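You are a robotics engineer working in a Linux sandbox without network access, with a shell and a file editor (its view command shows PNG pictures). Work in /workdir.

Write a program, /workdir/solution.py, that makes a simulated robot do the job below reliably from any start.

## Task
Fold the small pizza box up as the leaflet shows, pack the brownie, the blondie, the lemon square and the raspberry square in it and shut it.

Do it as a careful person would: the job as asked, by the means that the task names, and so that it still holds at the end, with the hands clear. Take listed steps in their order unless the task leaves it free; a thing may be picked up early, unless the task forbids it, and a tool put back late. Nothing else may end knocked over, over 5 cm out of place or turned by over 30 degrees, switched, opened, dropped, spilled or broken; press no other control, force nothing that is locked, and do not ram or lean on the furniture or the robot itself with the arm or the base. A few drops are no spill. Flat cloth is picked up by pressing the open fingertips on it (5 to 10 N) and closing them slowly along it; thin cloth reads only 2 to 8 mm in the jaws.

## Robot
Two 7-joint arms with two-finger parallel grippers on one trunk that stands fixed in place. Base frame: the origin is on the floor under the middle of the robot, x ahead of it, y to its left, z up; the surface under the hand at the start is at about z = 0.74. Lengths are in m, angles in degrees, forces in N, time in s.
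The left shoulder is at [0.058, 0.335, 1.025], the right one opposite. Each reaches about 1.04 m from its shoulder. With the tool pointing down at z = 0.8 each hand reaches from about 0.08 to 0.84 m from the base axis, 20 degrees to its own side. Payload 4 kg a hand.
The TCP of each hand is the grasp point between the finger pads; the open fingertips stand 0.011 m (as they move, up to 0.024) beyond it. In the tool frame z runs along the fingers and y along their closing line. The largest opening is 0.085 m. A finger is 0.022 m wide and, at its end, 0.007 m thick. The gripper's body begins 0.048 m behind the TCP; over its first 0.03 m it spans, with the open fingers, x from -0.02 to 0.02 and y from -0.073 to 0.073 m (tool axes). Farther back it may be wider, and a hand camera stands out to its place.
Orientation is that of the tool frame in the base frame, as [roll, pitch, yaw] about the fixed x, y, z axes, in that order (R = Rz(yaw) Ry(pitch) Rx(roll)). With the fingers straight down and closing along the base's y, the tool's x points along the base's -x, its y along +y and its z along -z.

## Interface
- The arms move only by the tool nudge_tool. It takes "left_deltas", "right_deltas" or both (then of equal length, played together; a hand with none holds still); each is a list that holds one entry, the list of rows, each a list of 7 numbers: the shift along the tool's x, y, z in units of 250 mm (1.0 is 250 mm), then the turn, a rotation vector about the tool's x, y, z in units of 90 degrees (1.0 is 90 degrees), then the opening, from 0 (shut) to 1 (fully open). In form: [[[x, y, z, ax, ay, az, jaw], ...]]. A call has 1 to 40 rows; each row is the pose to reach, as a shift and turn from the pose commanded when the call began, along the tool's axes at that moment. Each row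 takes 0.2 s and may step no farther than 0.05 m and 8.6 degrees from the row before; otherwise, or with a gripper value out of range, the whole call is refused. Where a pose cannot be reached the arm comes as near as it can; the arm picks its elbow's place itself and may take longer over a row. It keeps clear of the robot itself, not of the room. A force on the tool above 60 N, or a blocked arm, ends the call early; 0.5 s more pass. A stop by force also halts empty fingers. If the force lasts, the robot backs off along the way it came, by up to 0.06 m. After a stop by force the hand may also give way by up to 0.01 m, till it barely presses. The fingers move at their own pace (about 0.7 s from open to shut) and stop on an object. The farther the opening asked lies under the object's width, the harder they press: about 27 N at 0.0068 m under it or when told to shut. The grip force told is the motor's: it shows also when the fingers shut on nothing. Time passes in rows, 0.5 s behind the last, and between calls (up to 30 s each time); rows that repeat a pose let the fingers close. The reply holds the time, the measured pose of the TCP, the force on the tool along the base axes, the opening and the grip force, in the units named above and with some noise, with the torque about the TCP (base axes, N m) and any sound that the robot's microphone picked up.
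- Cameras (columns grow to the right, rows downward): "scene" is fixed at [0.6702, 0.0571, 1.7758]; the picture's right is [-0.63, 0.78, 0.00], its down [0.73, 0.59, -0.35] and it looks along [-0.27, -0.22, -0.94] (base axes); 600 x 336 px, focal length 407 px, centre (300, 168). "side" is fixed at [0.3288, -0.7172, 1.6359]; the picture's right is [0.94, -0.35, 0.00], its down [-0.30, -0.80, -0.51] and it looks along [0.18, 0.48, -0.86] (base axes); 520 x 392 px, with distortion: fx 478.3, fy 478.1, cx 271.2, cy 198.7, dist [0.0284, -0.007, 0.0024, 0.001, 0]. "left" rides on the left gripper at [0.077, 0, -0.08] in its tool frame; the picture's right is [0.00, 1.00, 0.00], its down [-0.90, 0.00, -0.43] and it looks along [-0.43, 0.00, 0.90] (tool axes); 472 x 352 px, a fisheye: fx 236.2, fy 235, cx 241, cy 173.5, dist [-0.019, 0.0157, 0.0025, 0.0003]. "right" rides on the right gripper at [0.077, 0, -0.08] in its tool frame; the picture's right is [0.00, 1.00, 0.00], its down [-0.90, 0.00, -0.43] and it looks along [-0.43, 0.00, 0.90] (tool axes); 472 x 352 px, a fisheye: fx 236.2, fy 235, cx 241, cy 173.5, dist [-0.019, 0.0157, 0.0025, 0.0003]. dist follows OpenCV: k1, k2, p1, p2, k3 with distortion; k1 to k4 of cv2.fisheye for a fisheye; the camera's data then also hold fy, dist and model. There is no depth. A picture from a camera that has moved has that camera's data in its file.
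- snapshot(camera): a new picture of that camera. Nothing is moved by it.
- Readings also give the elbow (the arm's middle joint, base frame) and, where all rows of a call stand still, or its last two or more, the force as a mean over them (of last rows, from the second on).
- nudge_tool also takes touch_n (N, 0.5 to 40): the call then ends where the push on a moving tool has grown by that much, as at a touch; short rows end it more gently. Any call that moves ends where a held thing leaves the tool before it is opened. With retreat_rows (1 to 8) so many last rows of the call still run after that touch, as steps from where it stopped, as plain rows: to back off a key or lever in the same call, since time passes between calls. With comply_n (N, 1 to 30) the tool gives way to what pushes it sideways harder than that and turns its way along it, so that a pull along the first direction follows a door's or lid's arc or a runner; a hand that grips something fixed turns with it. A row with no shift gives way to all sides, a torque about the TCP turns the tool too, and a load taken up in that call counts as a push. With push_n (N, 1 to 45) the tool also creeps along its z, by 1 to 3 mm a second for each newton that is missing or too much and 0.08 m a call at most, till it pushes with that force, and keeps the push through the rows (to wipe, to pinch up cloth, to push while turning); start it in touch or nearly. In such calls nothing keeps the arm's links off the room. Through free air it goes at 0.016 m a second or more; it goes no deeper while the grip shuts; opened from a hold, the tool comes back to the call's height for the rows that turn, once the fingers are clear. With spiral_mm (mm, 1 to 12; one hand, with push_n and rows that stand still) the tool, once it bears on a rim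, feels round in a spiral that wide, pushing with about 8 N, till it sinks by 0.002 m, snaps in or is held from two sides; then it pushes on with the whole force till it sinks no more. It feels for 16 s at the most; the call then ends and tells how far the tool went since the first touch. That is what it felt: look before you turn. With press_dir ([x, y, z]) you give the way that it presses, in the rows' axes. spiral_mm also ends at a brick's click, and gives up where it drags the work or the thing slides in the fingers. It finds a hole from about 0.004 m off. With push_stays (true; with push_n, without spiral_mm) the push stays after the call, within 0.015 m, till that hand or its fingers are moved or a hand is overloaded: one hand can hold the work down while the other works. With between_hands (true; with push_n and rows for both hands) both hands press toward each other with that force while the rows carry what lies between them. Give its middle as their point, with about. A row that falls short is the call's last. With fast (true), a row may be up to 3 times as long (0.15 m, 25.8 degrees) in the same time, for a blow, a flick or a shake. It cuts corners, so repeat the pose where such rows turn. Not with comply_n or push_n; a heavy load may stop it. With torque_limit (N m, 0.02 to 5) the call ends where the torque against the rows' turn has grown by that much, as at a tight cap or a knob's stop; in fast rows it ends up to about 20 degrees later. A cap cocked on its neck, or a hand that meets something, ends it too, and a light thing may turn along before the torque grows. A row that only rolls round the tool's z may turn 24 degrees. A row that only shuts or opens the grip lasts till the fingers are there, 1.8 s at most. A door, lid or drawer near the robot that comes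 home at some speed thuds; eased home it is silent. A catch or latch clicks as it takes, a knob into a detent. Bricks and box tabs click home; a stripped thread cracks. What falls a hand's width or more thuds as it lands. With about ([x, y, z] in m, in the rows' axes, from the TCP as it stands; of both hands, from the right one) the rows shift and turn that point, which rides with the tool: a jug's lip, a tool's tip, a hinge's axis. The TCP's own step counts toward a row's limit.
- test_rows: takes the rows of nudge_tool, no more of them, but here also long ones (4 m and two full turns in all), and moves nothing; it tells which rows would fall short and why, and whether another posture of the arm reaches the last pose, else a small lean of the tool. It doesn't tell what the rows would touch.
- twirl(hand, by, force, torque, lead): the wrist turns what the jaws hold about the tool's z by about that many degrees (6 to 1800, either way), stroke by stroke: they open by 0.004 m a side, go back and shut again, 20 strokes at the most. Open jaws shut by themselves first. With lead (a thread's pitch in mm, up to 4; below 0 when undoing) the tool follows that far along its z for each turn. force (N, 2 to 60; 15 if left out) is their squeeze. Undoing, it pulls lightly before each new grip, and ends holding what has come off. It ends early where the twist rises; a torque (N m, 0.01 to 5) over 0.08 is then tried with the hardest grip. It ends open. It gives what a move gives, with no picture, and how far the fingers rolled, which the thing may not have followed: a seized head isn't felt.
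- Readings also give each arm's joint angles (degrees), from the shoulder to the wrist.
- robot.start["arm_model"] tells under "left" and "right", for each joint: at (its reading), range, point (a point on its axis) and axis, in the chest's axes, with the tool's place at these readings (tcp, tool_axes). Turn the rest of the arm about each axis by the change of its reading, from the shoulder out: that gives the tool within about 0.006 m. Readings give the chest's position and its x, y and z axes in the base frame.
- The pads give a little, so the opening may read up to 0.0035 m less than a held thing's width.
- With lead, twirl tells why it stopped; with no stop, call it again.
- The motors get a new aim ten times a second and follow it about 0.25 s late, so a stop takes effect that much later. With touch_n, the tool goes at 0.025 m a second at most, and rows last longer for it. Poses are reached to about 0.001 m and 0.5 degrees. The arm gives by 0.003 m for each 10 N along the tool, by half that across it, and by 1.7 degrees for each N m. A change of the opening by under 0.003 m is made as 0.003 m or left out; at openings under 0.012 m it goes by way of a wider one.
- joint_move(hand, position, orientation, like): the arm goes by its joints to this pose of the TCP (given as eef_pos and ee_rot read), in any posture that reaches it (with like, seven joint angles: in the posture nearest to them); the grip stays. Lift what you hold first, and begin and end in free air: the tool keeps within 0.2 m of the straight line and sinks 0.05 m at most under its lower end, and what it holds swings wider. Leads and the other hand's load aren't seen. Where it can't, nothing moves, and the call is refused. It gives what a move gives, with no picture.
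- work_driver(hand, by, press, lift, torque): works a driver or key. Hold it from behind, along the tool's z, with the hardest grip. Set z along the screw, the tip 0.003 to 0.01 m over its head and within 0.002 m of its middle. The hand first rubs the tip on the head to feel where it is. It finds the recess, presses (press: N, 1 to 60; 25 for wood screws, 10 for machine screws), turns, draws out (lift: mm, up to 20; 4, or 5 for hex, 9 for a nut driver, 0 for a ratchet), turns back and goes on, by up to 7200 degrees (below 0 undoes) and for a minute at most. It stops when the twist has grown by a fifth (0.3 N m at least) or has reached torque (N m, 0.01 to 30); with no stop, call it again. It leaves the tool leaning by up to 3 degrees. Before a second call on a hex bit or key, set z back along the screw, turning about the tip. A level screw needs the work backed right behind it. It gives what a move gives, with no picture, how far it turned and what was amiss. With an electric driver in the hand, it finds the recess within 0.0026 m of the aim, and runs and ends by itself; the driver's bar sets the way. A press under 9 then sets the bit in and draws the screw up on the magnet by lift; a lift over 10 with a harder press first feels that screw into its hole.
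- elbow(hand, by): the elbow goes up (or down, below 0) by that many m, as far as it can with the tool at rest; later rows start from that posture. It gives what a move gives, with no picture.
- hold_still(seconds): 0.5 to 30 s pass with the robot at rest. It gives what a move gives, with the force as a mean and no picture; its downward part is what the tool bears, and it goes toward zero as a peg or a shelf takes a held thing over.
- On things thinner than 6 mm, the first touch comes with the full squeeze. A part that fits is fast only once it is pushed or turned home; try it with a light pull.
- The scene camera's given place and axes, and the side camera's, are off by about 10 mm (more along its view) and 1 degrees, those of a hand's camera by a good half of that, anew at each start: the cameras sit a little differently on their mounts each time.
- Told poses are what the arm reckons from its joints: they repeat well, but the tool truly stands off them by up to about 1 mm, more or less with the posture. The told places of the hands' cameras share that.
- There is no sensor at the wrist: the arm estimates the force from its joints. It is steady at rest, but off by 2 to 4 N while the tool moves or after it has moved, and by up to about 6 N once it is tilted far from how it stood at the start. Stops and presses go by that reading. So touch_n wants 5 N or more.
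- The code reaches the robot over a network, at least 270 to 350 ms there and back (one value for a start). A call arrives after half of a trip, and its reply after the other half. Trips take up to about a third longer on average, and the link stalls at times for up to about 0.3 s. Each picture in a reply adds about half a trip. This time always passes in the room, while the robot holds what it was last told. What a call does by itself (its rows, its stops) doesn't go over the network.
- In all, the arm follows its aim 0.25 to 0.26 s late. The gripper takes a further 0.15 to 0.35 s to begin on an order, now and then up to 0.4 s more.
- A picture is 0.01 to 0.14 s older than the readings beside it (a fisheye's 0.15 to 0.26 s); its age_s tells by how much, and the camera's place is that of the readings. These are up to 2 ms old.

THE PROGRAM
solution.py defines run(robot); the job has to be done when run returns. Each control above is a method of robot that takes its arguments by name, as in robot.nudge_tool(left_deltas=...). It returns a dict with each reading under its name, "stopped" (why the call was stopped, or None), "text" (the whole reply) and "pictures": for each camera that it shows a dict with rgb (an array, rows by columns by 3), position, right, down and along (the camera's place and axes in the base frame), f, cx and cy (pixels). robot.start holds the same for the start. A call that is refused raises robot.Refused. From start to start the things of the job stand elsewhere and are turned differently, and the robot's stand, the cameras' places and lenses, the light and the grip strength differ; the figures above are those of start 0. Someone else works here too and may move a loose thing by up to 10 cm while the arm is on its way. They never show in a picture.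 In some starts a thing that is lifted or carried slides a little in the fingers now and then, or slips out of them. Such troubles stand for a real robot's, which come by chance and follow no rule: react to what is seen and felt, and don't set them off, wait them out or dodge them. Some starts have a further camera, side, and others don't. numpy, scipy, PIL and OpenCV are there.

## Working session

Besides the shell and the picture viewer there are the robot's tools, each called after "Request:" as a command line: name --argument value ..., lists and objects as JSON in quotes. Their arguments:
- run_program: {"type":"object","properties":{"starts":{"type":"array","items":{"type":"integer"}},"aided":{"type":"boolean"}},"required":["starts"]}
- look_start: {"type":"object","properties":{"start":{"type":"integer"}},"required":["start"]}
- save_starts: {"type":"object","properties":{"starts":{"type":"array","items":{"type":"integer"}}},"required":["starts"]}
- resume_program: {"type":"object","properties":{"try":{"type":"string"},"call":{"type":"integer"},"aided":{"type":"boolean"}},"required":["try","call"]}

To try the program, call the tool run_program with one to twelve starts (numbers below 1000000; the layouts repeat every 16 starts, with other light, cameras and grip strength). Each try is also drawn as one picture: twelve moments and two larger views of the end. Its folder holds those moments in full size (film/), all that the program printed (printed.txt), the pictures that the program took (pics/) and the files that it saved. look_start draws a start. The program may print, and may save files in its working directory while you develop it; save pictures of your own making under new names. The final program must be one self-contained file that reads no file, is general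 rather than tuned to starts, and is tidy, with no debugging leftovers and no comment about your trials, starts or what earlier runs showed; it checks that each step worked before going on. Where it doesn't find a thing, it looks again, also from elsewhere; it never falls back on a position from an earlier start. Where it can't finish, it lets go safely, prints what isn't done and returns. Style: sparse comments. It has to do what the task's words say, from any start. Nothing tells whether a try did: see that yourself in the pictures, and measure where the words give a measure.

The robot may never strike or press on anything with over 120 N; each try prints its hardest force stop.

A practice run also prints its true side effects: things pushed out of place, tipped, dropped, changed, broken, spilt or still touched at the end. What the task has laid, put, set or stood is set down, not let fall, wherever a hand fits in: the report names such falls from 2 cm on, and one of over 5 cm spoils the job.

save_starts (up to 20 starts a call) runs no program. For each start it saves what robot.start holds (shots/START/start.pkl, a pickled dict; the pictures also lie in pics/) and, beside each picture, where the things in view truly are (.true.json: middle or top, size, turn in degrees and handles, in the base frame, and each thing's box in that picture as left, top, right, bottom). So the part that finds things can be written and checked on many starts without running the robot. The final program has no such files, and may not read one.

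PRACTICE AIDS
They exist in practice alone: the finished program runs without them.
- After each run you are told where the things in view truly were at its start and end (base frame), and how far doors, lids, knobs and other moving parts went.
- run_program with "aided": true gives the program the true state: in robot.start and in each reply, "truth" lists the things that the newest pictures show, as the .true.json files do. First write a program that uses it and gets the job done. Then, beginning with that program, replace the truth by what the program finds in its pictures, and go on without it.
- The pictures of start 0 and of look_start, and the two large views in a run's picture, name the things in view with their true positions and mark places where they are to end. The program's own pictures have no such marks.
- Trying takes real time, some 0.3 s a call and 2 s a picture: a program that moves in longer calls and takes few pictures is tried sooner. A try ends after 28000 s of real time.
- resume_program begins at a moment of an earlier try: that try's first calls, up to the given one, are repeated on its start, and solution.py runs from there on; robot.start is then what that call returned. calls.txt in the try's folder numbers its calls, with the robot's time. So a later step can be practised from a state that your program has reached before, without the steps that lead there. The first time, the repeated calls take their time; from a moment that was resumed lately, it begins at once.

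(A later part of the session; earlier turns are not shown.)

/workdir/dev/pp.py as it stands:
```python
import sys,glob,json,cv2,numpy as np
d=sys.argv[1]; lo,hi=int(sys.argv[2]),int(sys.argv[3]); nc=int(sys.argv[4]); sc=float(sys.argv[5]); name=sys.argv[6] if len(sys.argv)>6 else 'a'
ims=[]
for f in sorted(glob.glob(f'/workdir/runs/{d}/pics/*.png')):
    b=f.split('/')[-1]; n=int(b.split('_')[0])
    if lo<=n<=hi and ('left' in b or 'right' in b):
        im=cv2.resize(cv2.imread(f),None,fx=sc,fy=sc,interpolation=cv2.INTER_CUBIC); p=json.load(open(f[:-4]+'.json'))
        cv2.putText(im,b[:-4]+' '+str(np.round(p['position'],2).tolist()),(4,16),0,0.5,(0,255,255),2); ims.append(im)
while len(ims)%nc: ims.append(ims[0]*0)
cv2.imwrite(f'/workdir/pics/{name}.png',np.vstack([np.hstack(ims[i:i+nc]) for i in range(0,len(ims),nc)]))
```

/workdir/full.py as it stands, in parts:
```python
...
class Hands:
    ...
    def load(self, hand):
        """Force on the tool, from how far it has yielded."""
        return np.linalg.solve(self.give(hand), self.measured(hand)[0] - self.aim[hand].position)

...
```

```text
truly, at the start (base frame, m): small pizza box middle [0.439, -0.091, 0.741], turned 161.0 degrees; brownie middle [0.466, 0.275, 0.762], turned 62.0 degrees; small pizza box inside top [0.439, -0.092, 0.743], turned 161.0 degrees; blondie middle [0.511, 0.348, 0.762], turned 55.0 degrees; lemon square middle [0.381, 0.327, 0.762], turned 57.0 degrees; raspberry square middle [0.426, 0.4, 0.762], turned 64.0 degrees; boiled egg middle [0.306, 0.698, 0.771], turned -90.0 degrees; egg ring middle [0.306, 0.698, 0.746], turned -90.0 degrees; small pizza box right side middle [0.333, -0.054, 0.741], turned to 0.0 degrees (shut 90.0, open 0.0); small pizza box right front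 ear middle [0.371, 0.057, 0.741], turned to -0.0 degrees (shut 90.0, open 0.0); small pizza box front wall middle [0.477, 0.02, 0.741], turned to -0.0 degrees (shut 90.0, open 0.0); small pizza box wall top middle [0.487, 0.048, 0.741], turned to -0.0 degrees (shut 90.0, open 0.0); egg cup middle [0.306, 0.775, 0.763], turned -90.0 degrees; cooling board middle [0.446, 0.338, 0.745], turned 59.0 degrees; small pizza box inner wall middle [0.496, 0.075, 0.741], turned to 0.0 degrees (shut 90.0, open 0.0); small pizza box right back ear middle [0.296, -0.165, 0.741], turned to 0.0 degrees (shut 90.0, open 0.0)
truly, at the end (base frame, m): small pizza box middle [0.444, -0.162, 0.741], turned 175.0 degrees; brownie middle [0.477, -0.196, 0.755], turned 84.0 degrees; small pizza box inside top [0.444, -0.164, 0.743], turned 175.0 degrees; blondie middle [0.413, -0.127, 0.755], turned 84.0 degrees; lemon square middle [0.482, -0.134, 0.755], turned 84.0 degrees; raspberry square middle [0.406, -0.19, 0.755], turned 85.0 degrees; small pizza box wall top middle [0.453, -0.074, 0.793], turned to 90.1 degrees (shut 90.0, open 0.0); small pizza box lid middle [0.443, -0.169, 0.789], turned to 94.5 degrees (shut 90.0, open 0.0); small pizza box inner wall middle [0.452, -0.078, 0.767], turned to 89.1 degrees (shut 90.0, open 0.0); small pizza box front wall middle [0.453, -0.07, 0.767], turned to 89.5 degrees (shut 90.0, open 0.0); small pizza box lid flap middle [0.452, -0.082, 0.765], turned to 85.3 degrees (shut 90.0, open 0.0); small pizza box right front ear middle [0.396, -0.069, 0.766], turned to 89.6 degrees (shut 90.0, open 0.0); small pizza box left front ear middle [0.509, -0.079, 0.766], turned to 89.6 degrees (shut 90.0, open 0.0); small pizza box right lid wing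 middle [0.366, -0.159, 0.77], turned to 101.8 degrees (shut 90.0, open 0.0); small pizza box left lid wing middle [0.521, -0.174, 0.77], turned to 102.0 degrees (shut 90.0, open 0.0); small pizza box right side middle [0.359, -0.154, 0.767], turned to 91.4 degrees (shut 90.0, open 0.0)
truly, parts that move: small pizza box right side turns from 90 (shut) to 0 (open) degrees: 0 at the start, 0 to 159 on the way, 91.4 at the end; small pizza box right front ear turns from 90 (shut) to 0 (open) degrees: -0 at the start, -72.5 to 150.2 on the way, 89.6 at the end; small pizza box front wall turns from 90 (shut) to 0 (open) degrees: -0 at the start, -0 to 90.7 on the way, 89.5 at the end; small pizza box wall top turns from 90 (shut) to 0 (open) degrees: -0 at the start, -0 to 91.8 on the way, 90.1 at the end; small pizza box inner wall turns from 90 (shut) to 0 (open) degrees: 0 at the start, 0 to 140 on the way, 89.1 at the end; small pizza box right back ear turns from 90 (shut) to 0 (open) degrees: 0 at the start, -72.5 to 151.9 on the way, 89.5 at the end; small pizza box lid turns from 90 (shut) to 0 (open) degrees: 0 at the start, -2.1 to 94.5 on the way, 94.5 at the end; small pizza box back wall turns from 90 (shut) to 0 (open) degrees: -0 at the start, -0.2 to 90.5 on the way, 87.7 at the end
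The box is folded, packed and shut.

start 412: the program ran to its end; ended at 934 s after 361 calls; force stops 0; side effects: none; picture: runs/071_start412/film.png
truly, at the start (base frame, m): small pizza box middle [0.375, -0.078, 0.741], turned 179.0 degrees; brownie middle [0.616, 0.274, 0.762], turned 176.0 degrees; small pizza box inside top [0.375, -0.08, 0.743], turned 179.0 degrees; blondie middle [0.531, 0.284, 0.762], turned 169.0 degrees; lemon square middle [0.605, 0.175, 0.762], turned 171.0 degrees; raspberry square middle [0.519, 0.185, 0.762], turned 178.0 degrees; small pizza box left side middle [0.487, -0.08, 0.741], turned to 0.0 degrees (shut 90.0, open 0.0); small pizza box left back ear middle [0.485, -0.197, 0.741], turned to 0.0 degrees (shut 90.0, open 0.0); pizza box leaflet middle [0.761, -0.149, 0.873], turned -94.0 degrees; small pizza box left front ear middle [0.488, 0.037, 0.741], turned to -0.0 degrees (shut 90.0, open 0.0); small pizza box back wall middle [0.373, -0.196, 0.741], turned to -0.0 degrees (shut 90.0, open 0.0); cooling board middle [0.568, 0.229, 0.745], turned 173.0 degrees; small pizza box left lid wing middle [0.473, -0.312, 0.741], turned to 0.0 degrees (shut 90.0, open 0.0); small pizza box front wall middle [0.376, 0.039, 0.741], turned to -0.0 degrees (shut 90.0, open 0.0); small pizza box wall top middle [0.377, 0.068, 0.741], turned to -0.0 degrees (shut 90.0, open 0.0); small pizza box lid middle [0.372, -0.308, 0.741], turned to 0.0 degrees (shut 90.0, open 0.0)
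truly, at the end (base frame, m): small pizza box middle [0.444, -0.169, 0.741], turned 177.0 degrees; brownie middle [0.411, -0.135, 0.755], turned 177.0 degrees; small pizza box inside top [0.444, -0.171, 0.743], turned 177.0 degrees; blondie middle [0.48, -0.14, 0.755], turned 87.0 degrees; lemon square middle [0.477, -0.205, 0.755], turned 87.0 degrees; raspberry square middle [0.407, -0.199, 0.755], turned 177.0 degrees; small pizza box wall top middle [0.448, -0.081, 0.793], turned to 89.8 degrees (shut 90.0, open 0.0); small pizza box lid middle [0.444, -0.176, 0.789], turned to 94.4 degrees (shut 90.0, open 0.0); small pizza box inner wall middle [0.448, -0.085, 0.767], turned to 89.4 degrees (shut 90.0, open 0.0); small pizza box front wall middle [0.448, -0.078, 0.767], turned to 89.5 degrees (shut 90.0, open 0.0); small pizza box lid flap middle [0.448, -0.089, 0.765], turned to 85.3 degrees (shut 90.0, open 0.0); small pizza box right front ear middle [0.392, -0.079, 0.766], turned to 89.6 degrees (shut 90.0, open 0.0); small pizza box left front ear middle [0.505, -0.084, 0.766], turned to 89.6 degrees (shut 90.0, open 0.0); small pizza box left lid wing middle [0.522, -0.178, 0.77], turned to 101.6 degrees (shut 90.0, open 0.0); small pizza box right side middle [0.358, -0.165, 0.767], turned to 91.4 degrees (shut 90.0, open 0.0); small pizza box left side middle [0.53, -0.174, 0.767], turned to 91.4 degrees (shut 90.0, open 0.0)
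truly, parts that move: small pizza box left side turns from 90 (shut) to 0 (open) degrees: 0 at the start, 0 to 158.8 on the way, 91.4 at the end; small pizza box left back ear turns from 90 (shut) to 0 (open) degrees: 0 at the start, -71.7 to 150.4 on the way, 89.5 at the end; small pizza box left front ear turns from 90 (shut) to 0 (open) degrees: -0 at the start, -71.7 to 147.9 on the way, 89.6 at the end; small pizza box back wall turns from 90 (shut) to 0 (open) degrees: -0 at the start, -0.1 to 90.5 on the way, 87.7 at the end; small pizza box left lid wing turns from 90 (shut) to 0 (open) degrees: 0 at the start, 0 to 170.3 on the way, 101.6 at the end; small pizza box front wall turns from 90 (shut) to 0 (open) degrees: -0 at the start, -0 to 90.6 on the way, 89.5 at the end; small pizza box wall top turns from 90 (shut) to 0 (open) degrees: -0 at the start, -0 to 91.6 on the way, 89.8 at the end; small pizza box lid turns from 90 (shut) to 0 (open) degrees: 0 at the start, -2.2 to 94.4 on the way, 94.4 at the end
The box is folded, packed and shut.

start 414: the program ran to its end; ended at 966 s after 380 calls; force stops 0; side effects: none; picture: runs/071_start414/film.png
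truly, at the start (base frame, m): small pizza box middle [0.483, -0.116, 0.741], turned 135.0 degrees; brownie middle [0.442, 0.277, 0.762], turned -127.0 degrees; small pizza box inside top [0.481, -0.117, 0.743], turned 135.0 degrees; blondie middle [0.387, 0.211, 0.762], turned -134.0 degrees; lemon square middle [0.519, 0.213, 0.762], turned -132.0 degrees; raspberry square middle [0.464, 0.147, 0.762], turned -125.0 degrees; small pizza box left side middle [0.562, -0.195, 0.741], turned to -0.0 degrees (shut 90.0, open 0.0); cooling board middle [0.453, 0.212, 0.745], turned -130.0 degrees; small pizza box front wall middle [0.566, -0.033, 0.741], turned to -0.0 degrees (shut 90.0, open 0.0); small pizza box left front ear middle [0.645, -0.112, 0.741], turned to -0.0 degrees (shut 90.0, open 0.0); small pizza box back wall middle [0.4, -0.198, 0.741], turned to -0.0 degrees (shut 90.0, open 0.0); small pizza box wall top middle [0.586, -0.012, 0.741], turned to -0.0 degrees (shut 90.0, open 0.0); small pizza box left back ear middle [0.479, -0.277, 0.741], turned to 0.0 degrees (shut 90.0, open 0.0); small pizza box right side middle [0.403, -0.036, 0.741], turned to 0.0 degrees (shut 90.0, open 0.0); small pizza box inner wall middle [0.606, 0.008, 0.741], turned to 0.0 degrees (shut 90.0, open 0.0); small pizza box right front ear middle [0.487, 0.047, 0.741], turned to -0.0 degrees (shut 90.0, open 0.0)
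truly, at the end (base frame, m): small pizza box middle [0.44, -0.163, 0.741], turned 174.0 degrees; brownie middle [0.474, -0.202, 0.755], turned -96.0 degrees; small pizza box inside top [0.44, -0.165, 0.743], turned 174.0 degrees; blondie middle [0.409, -0.128, 0.755], turned -96.0 degrees; lemon square middle [0.48, -0.135, 0.755], turned -95.0 degrees; raspberry square middle [0.405, -0.193, 0.755], turned -96.0 degrees; small pizza box wall top middle [0.448, -0.075, 0.792], turned to 90.6 degrees (shut 90.0, open 0.0); small pizza box lid middle [0.439, -0.17, 0.789], turned to 94.4 degrees (shut 90.0, open 0.0); small pizza box inner wall middle [0.448, -0.079, 0.767], turned to 88.6 degrees (shut 90.0, open 0.0); small pizza box front wall middle [0.449, -0.072, 0.767], turned to 89.5 degrees (shut 90.0, open 0.0); small pizza box lid flap middle [0.448, -0.083, 0.765], turned to 85.3 degrees (shut 90.0, open 0.0); small pizza box right front ear middle [0.392, -0.07, 0.766], turned to 89.6 degrees (shut 90.0, open 0.0); small pizza box left front ear middle [0.505, -0.081, 0.766], turned to 89.6 degrees (shut 90.0, open 0.0); small pizza box right lid wing middle [0.362, -0.16, 0.77], turned to 102.1 degrees (shut 90.0, open 0.0); small pizza box left lid wing middle [0.517, -0.175, 0.77], turned to 101.3 degrees (shut 90.0, open 0.0); small pizza box right side middle [0.354, -0.155, 0.767], turned to 91.3 degrees (shut 90.0, open 0.0)
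truly, parts that move: small pizza box left side turns from 90 (shut) to 0 (open) degrees: -0 at the start, -0 to 158.9 on the way, 91.1 at the end; small pizza box front wall turns from 90 (shut) to 0 (open) degrees: -0 at the start, -0 to 90.6 on the way, 89.5 at the end; small pizza box left front ear turns from 90 (shut) to 0 (open) degrees: -0 at the start, -72.2 to 150.2 on the way, 89.6 at the end; small pizza box back wall turns from 90 (shut) to 0 (open) degrees: -0 at the start, -0.5 to 90.5 on the way, 87.7 at the end; small pizza box wall top turns from 90 (shut) to 0 (open) degrees: -0 at the start, -0 to 92.3 on the way, 90.6 at the end; small pizza box left back ear turns from 90 (shut) to 0 (open) degrees: 0 at the start, -72.1 to 150.1 on the way, 89.5 at the end; small pizza box right side turns from 90 (shut) to 0 (open) degrees: 0 at the start, 0 to 159.4 on the way, 91.3 at the end; small pizza box inner wall turns from 90 (shut) to 0 (open) degrees: 0 at the start, 0 to 138.3 on the way, 88.6 at the end
cake 4: a finger met something beside the cake
The box is folded, packed and shut.

start 415: the program ran to its end; ended at 1033 s after 412 calls; force stops 0; side effects: none; picture: runs/071_start415/film.png
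truly, at the start (base frame, m): small pizza box middle [0.385, -0.078, 0.741], turned -149.0 degrees; brownie middle [0.371, 0.358, 0.762], turned -105.0 degrees; small pizza box inside top [0.386, -0.08, 0.743], turned -149.0 degrees; blondie middle [0.345, 0.276, 0.762], turned -112.0 degrees; lemon square middle [0.466, 0.327, 0.762], turned -110.0 degrees; raspberry square middle [0.44, 0.245, 0.762], turned -103.0 degrees; small pizza box front wall middle [0.324, 0.022, 0.741], turned to -0.0 degrees (shut 90.0, open 0.0); small pizza box wall top middle [0.309, 0.046, 0.741], turned to -0.0 degrees (shut 90.0, open 0.0); small pizza box left side middle [0.481, -0.02, 0.741], turned to 0.0 degrees (shut 90.0, open 0.0); cooling board middle [0.405, 0.301, 0.745], turned -108.0 degrees; small pizza box left front ear middle [0.419, 0.08, 0.741], turned to -0.0 degrees (shut 90.0, open 0.0); small pizza box right side middle [0.289, -0.137, 0.741], turned to 0.0 degrees (shut 90.0, open 0.0); small pizza box inner wall middle [0.294, 0.071, 0.741], turned to 0.0 degrees (shut 90.0, open 0.0); small pizza box right front ear middle [0.228, -0.036, 0.741], turned to -0.0 degrees (shut 90.0, open 0.0); small pizza box back wall middle [0.446, -0.179, 0.741], turned to -0.0 degrees (shut 90.0, open 0.0); small pizza box left back ear middle [0.541, -0.12, 0.741], turned to 0.0 degrees (shut 90.0, open 0.0)
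truly, at the end (base frame, m): small pizza box middle [0.442, -0.16, 0.741], turned 179.0 degrees; small pizza box inside top [0.442, -0.162, 0.743], turned 179.0 degrees; lemon square middle [0.475, -0.128, 0.755], turned -91.0 degrees; raspberry square middle [0.474, -0.192, 0.755], turned -90.0 degrees; small pizza box wall top middle [0.443, -0.072, 0.792], turned to 91.5 degrees (shut 90.0, open 0.0); small pizza box lid middle [0.442, -0.167, 0.789], turned to 94.5 degrees (shut 90.0, open 0.0); small pizza box inner wall middle [0.442, -0.076, 0.767], turned to 87.7 degrees (shut 90.0, open 0.0); small pizza box front wall middle [0.443, -0.069, 0.767], turned to 89.5 degrees (shut 90.0, open 0.0); small pizza box lid flap middle [0.442, -0.08, 0.765], turned to 85.3 degrees (shut 90.0, open 0.0); small pizza box right front ear middle [0.386, -0.071, 0.766], turned to 89.6 degrees (shut 90.0, open 0.0); small pizza box left front ear middle [0.499, -0.073, 0.766], turned to 89.6 degrees (shut 90.0, open 0.0); small pizza box right lid wing middle [0.364, -0.164, 0.77], turned to 102.2 degrees (shut 90.0, open 0.0); small pizza box left lid wing middle [0.519, -0.166, 0.77], turned to 101.8 degrees (shut 90.0, open 0.0); small pizza box right side middle [0.356, -0.159, 0.767], turned to 91.4 degrees (shut 90.0, open 0.0); small pizza box left side middle [0.527, -0.161, 0.767], turned to 91.3 degrees (shut 90.0, open 0.0); small pizza box back wall middle [0.441, -0.253, 0.767], turned to 87.7 degrees (shut 90.0, open 0.0)
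truly, parts that move: small pizza box front wall turns from 90 (shut) to 0 (open) degrees: -0 at the start, -0 to 90.6 on the way, 89.5 at the end; small pizza box wall top turns from 90 (shut) to 0 (open) degrees: -0 at the start, -0 to 93.3 on the way, 91.5 at the end; small pizza box left side turns from 90 (shut) to 0 (open) degrees: 0 at the start, 0 to 159.5 on the way, 91.3 at the end; small pizza box left front ear turns from 90 (shut) to 0 (open) degrees: -0 at the start, -74.1 to 150.5 on the way, 89.6 at the end; small pizza box right side turns from 90 (shut) to 0 (open) degrees: 0 at the start, 0 to 159.3 on the way, 91.4 at the end; small pizza box inner wall turns from 90 (shut) to 0 (open) degrees: 0 at the start, 0 to 139.3 on the way, 87.7 at the end; small pizza box right front ear turns from 90 (shut) to 0 (open) degrees: -0 at the start, -73.5 to 149.3 on the way, 89.6 at the end; small pizza box back wall turns from 90 (shut) to 0 (open) degrees: -0 at the start, -0.6 to 90.5 on the way, 87.7 at the end
cake 2: the cake slipped out of the fingers
cake 4: the cake is gone
The box is folded, packed and shut.
```

```bash
cd /workdir; cat > dev/last.py <<'EOF'
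import glob,json,cv2,numpy as np,os
ims=[]
for d in sorted(glob.glob('runs/071_start*')):
    fs=sorted(glob.glob(d+'/pics/*_left.png'))
    box=[f for f in fs if abs(json.load(open(f[:-4]+'.json'))['position'][2]-0.98)<0.012][-1]
    end=sorted(glob.glob(d+'/pics/*_right.png'))[-1]
    for f in (box,end):
        im=cv2.resize(cv2.imread(f),None,fx=0.62,fy=0.62,interpolation=cv2.INTER_AREA)
        cv2.putText(im,d[-3:]+' '+os.path.basename(f)[:-4],(4,16),0,0.5,(0,255,255),2); ims.append(im)
cv2.imwrite('pics/b.png',np.vstack([np.hstack(ims[i:i+6]) for i in range(0,len(ims),6)]))
EOF
python3 dev/last.py; ls runs/071_start415/pics | tail -40 | grep png | tr '\n' ' '; python3 dev/pp.py 071_start415 335 412 6 0.6
```

```text
378_left.png 381_left.png 383_left.png 385_left.png 393_left.png 399_left.png 402_left.png 404_left.png 409_right.png 411_right.png 416_left.png 418_left.png 420_left.png 422_left.png 429_left.png 435_left.png 438_left.png 439_right.png 459_left.png 460_right.png 
```

View /workdir/pics/b.png

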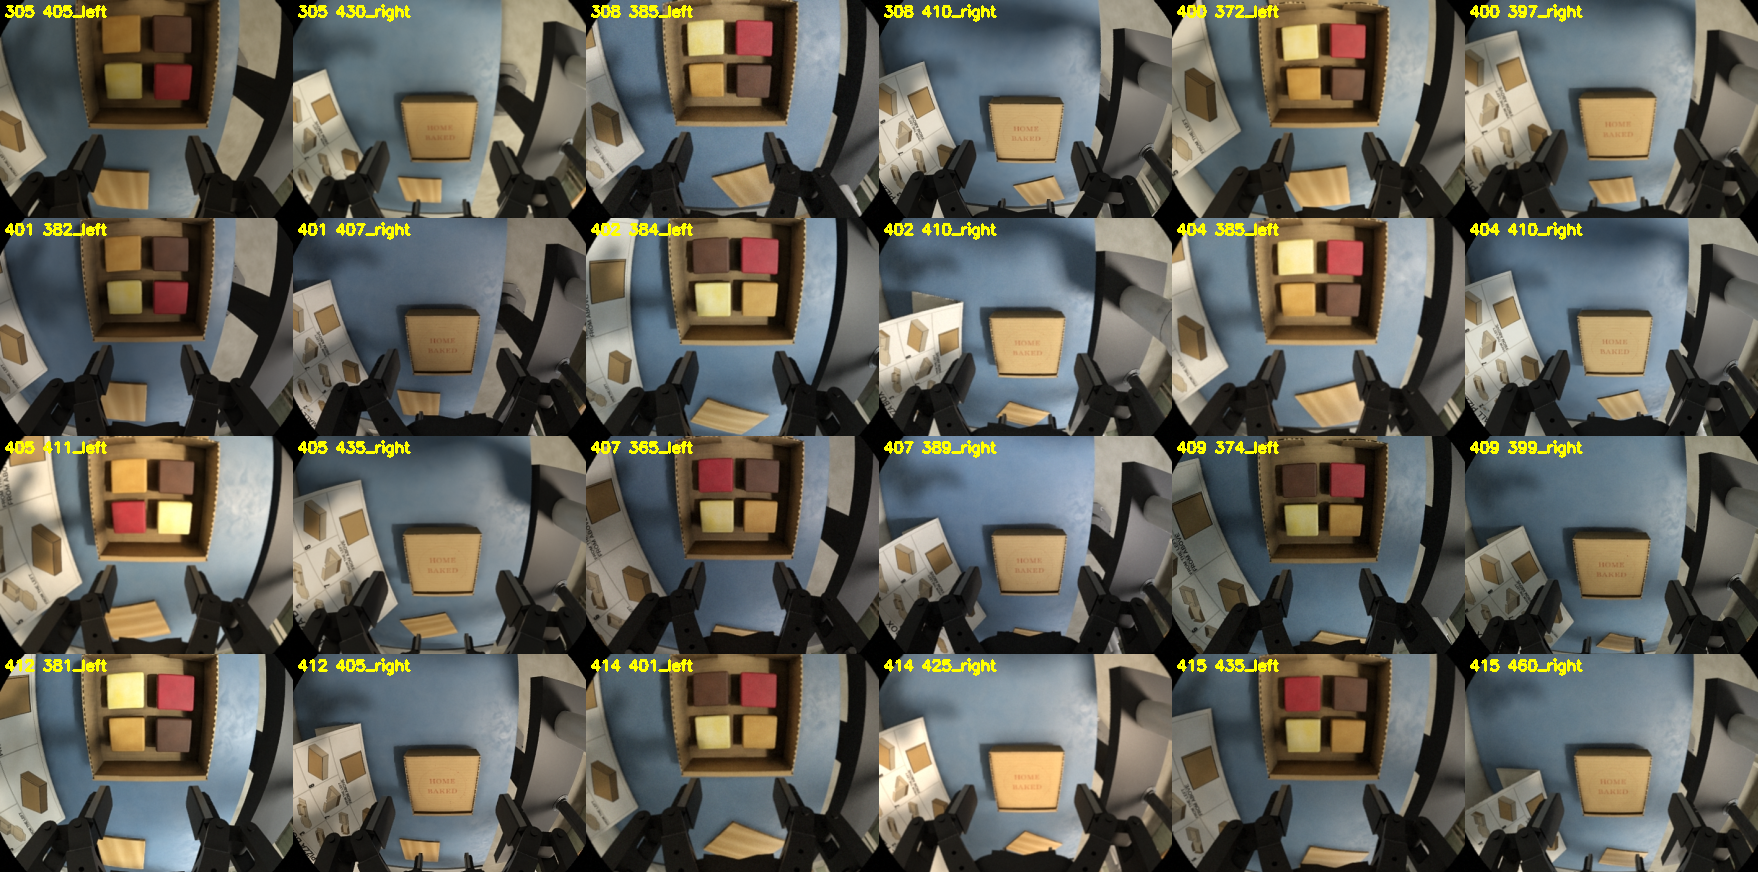

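View /workdir/pics/a.png

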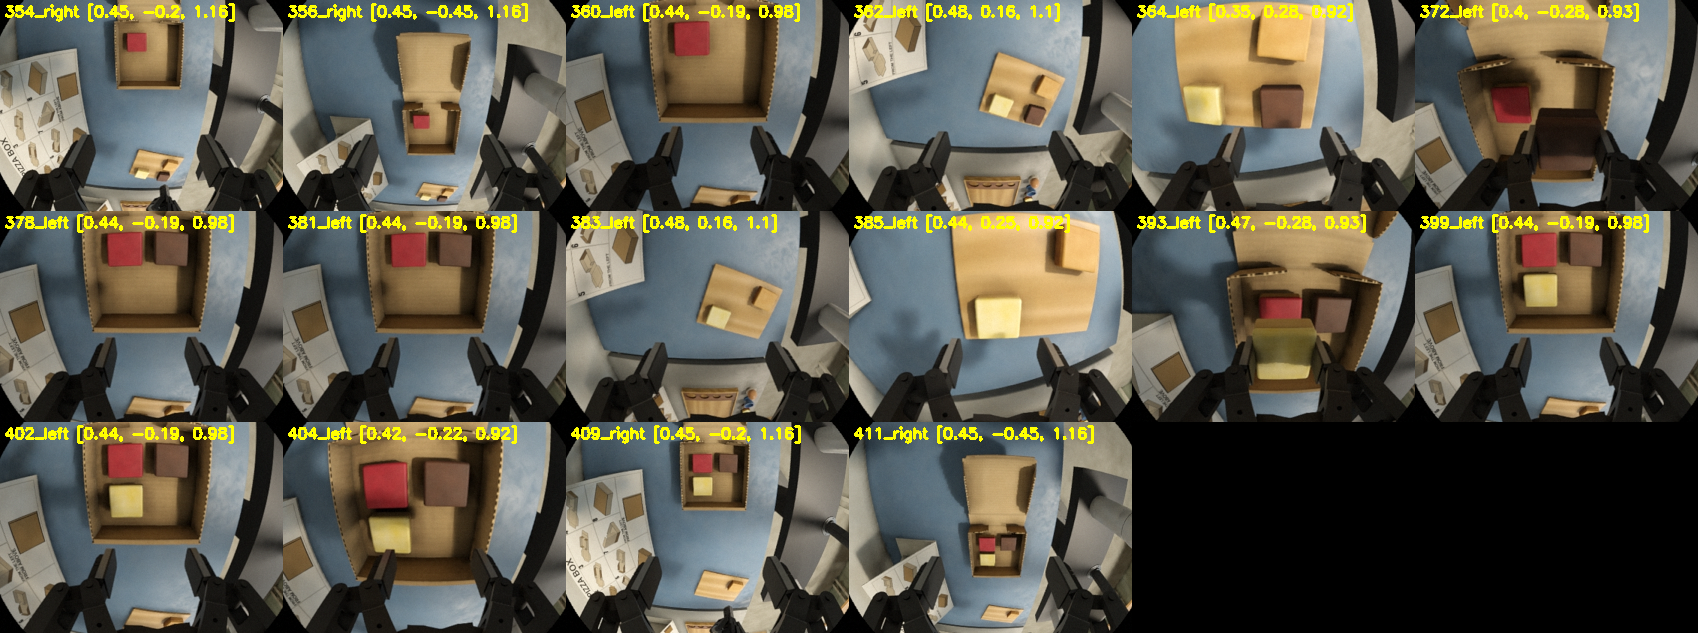

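```bash
cd /workdir; cmp solution.py pure_071.py && echo same; wc -l solution.py; grep -n "open(\|truth\|pickle\|imwrite\|imread\|json\|print(" solution.py; echo ---; grep -n "#" solution.py; echo ---; head -24 solution.py; python3 -m pyflakes solution.py 2>&1 | head; awk 'length>130' solution.py | wc -l
```

```text
same
1281 solution.py
276:def footprint(state):
291:        inside = footprint({**state, 'x': middle[0], 'y': middle[1], 'yaw': yaw})
625:        blank = cv2.dilate(footprint(self.state), small)
1270:            print(f'{name}: {reason}')
1281:    print('Not done: ' + ', '.join(name for name, _ in steps) if steps else 'The box is folded, packed and shut.')
---
17:# Box frame: origin under the middle of the base, y toward the front wall, z up.
126:BLOOM = 0.33  # pixels by which bright card spreads over the darker table
531:HOLD, DRAG = 32, 12  # newtons
532:MOST_GIVE = 0.031  # an arm that stays much farther behind its aim counts as blocked
633:        # The room that the flat blank and the fingers around it need.
755:# How the idle hand holds the card down: hand, spot, heading, lean away from the working hand.
762:GRIPS = 0.055, 0.0512, 0.0478  # openings; closing in small steps leaves no dent
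763:GRIP_HEIGHT = 0.006  # of the fingertips over a cake's foot
764:CARRY = 0.084  # of the fingertips over the table; a cake that slides down in them still clears the walls
785:        self.laid = set()  # the spots on which a cake was set down
956:        for pose in closing:  # the jaws go first: if they lag, the inner finger slides off the wall's end
---
"""Fold a small pizza box from its flat blank, pack four cakes in it and shut it."""
import re
from collections import namedtuple
from contextlib import suppress
from functools import partial
from itertools import product

import cv2
import numpy as np
from scipy.ndimage import map_coordinates
from scipy.spatial.transform import Rotation

Y, Z = np.eye(3)[1:]
HANDS = ('left', 'right')
TABLE = 0.74

# Box frame: origin under the middle of the base, y toward the front wall, z up.
CARD = 0.003
SIDE, EAR, WALL, RISE, RIM = 0.0864, 0.088, 0.0915, 0.051, 0.0069
WING, FLAP = 0.0825, 0.3155
SIDE_LENGTH, INNER_LENGTH, WING_LENGTH, FLAP_LENGTH = 0.051, 0.048, 0.0424, 0.0433
CAKE, CAKE_HEIGHT, BOARD = 0.052, 0.024, 0.01
SIDES = {1: 'far side', -1: 'near side'}
WINGS = {1: 'far wing', -1: 'near wing'}
python3.13: No module named pyflakes
0
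```

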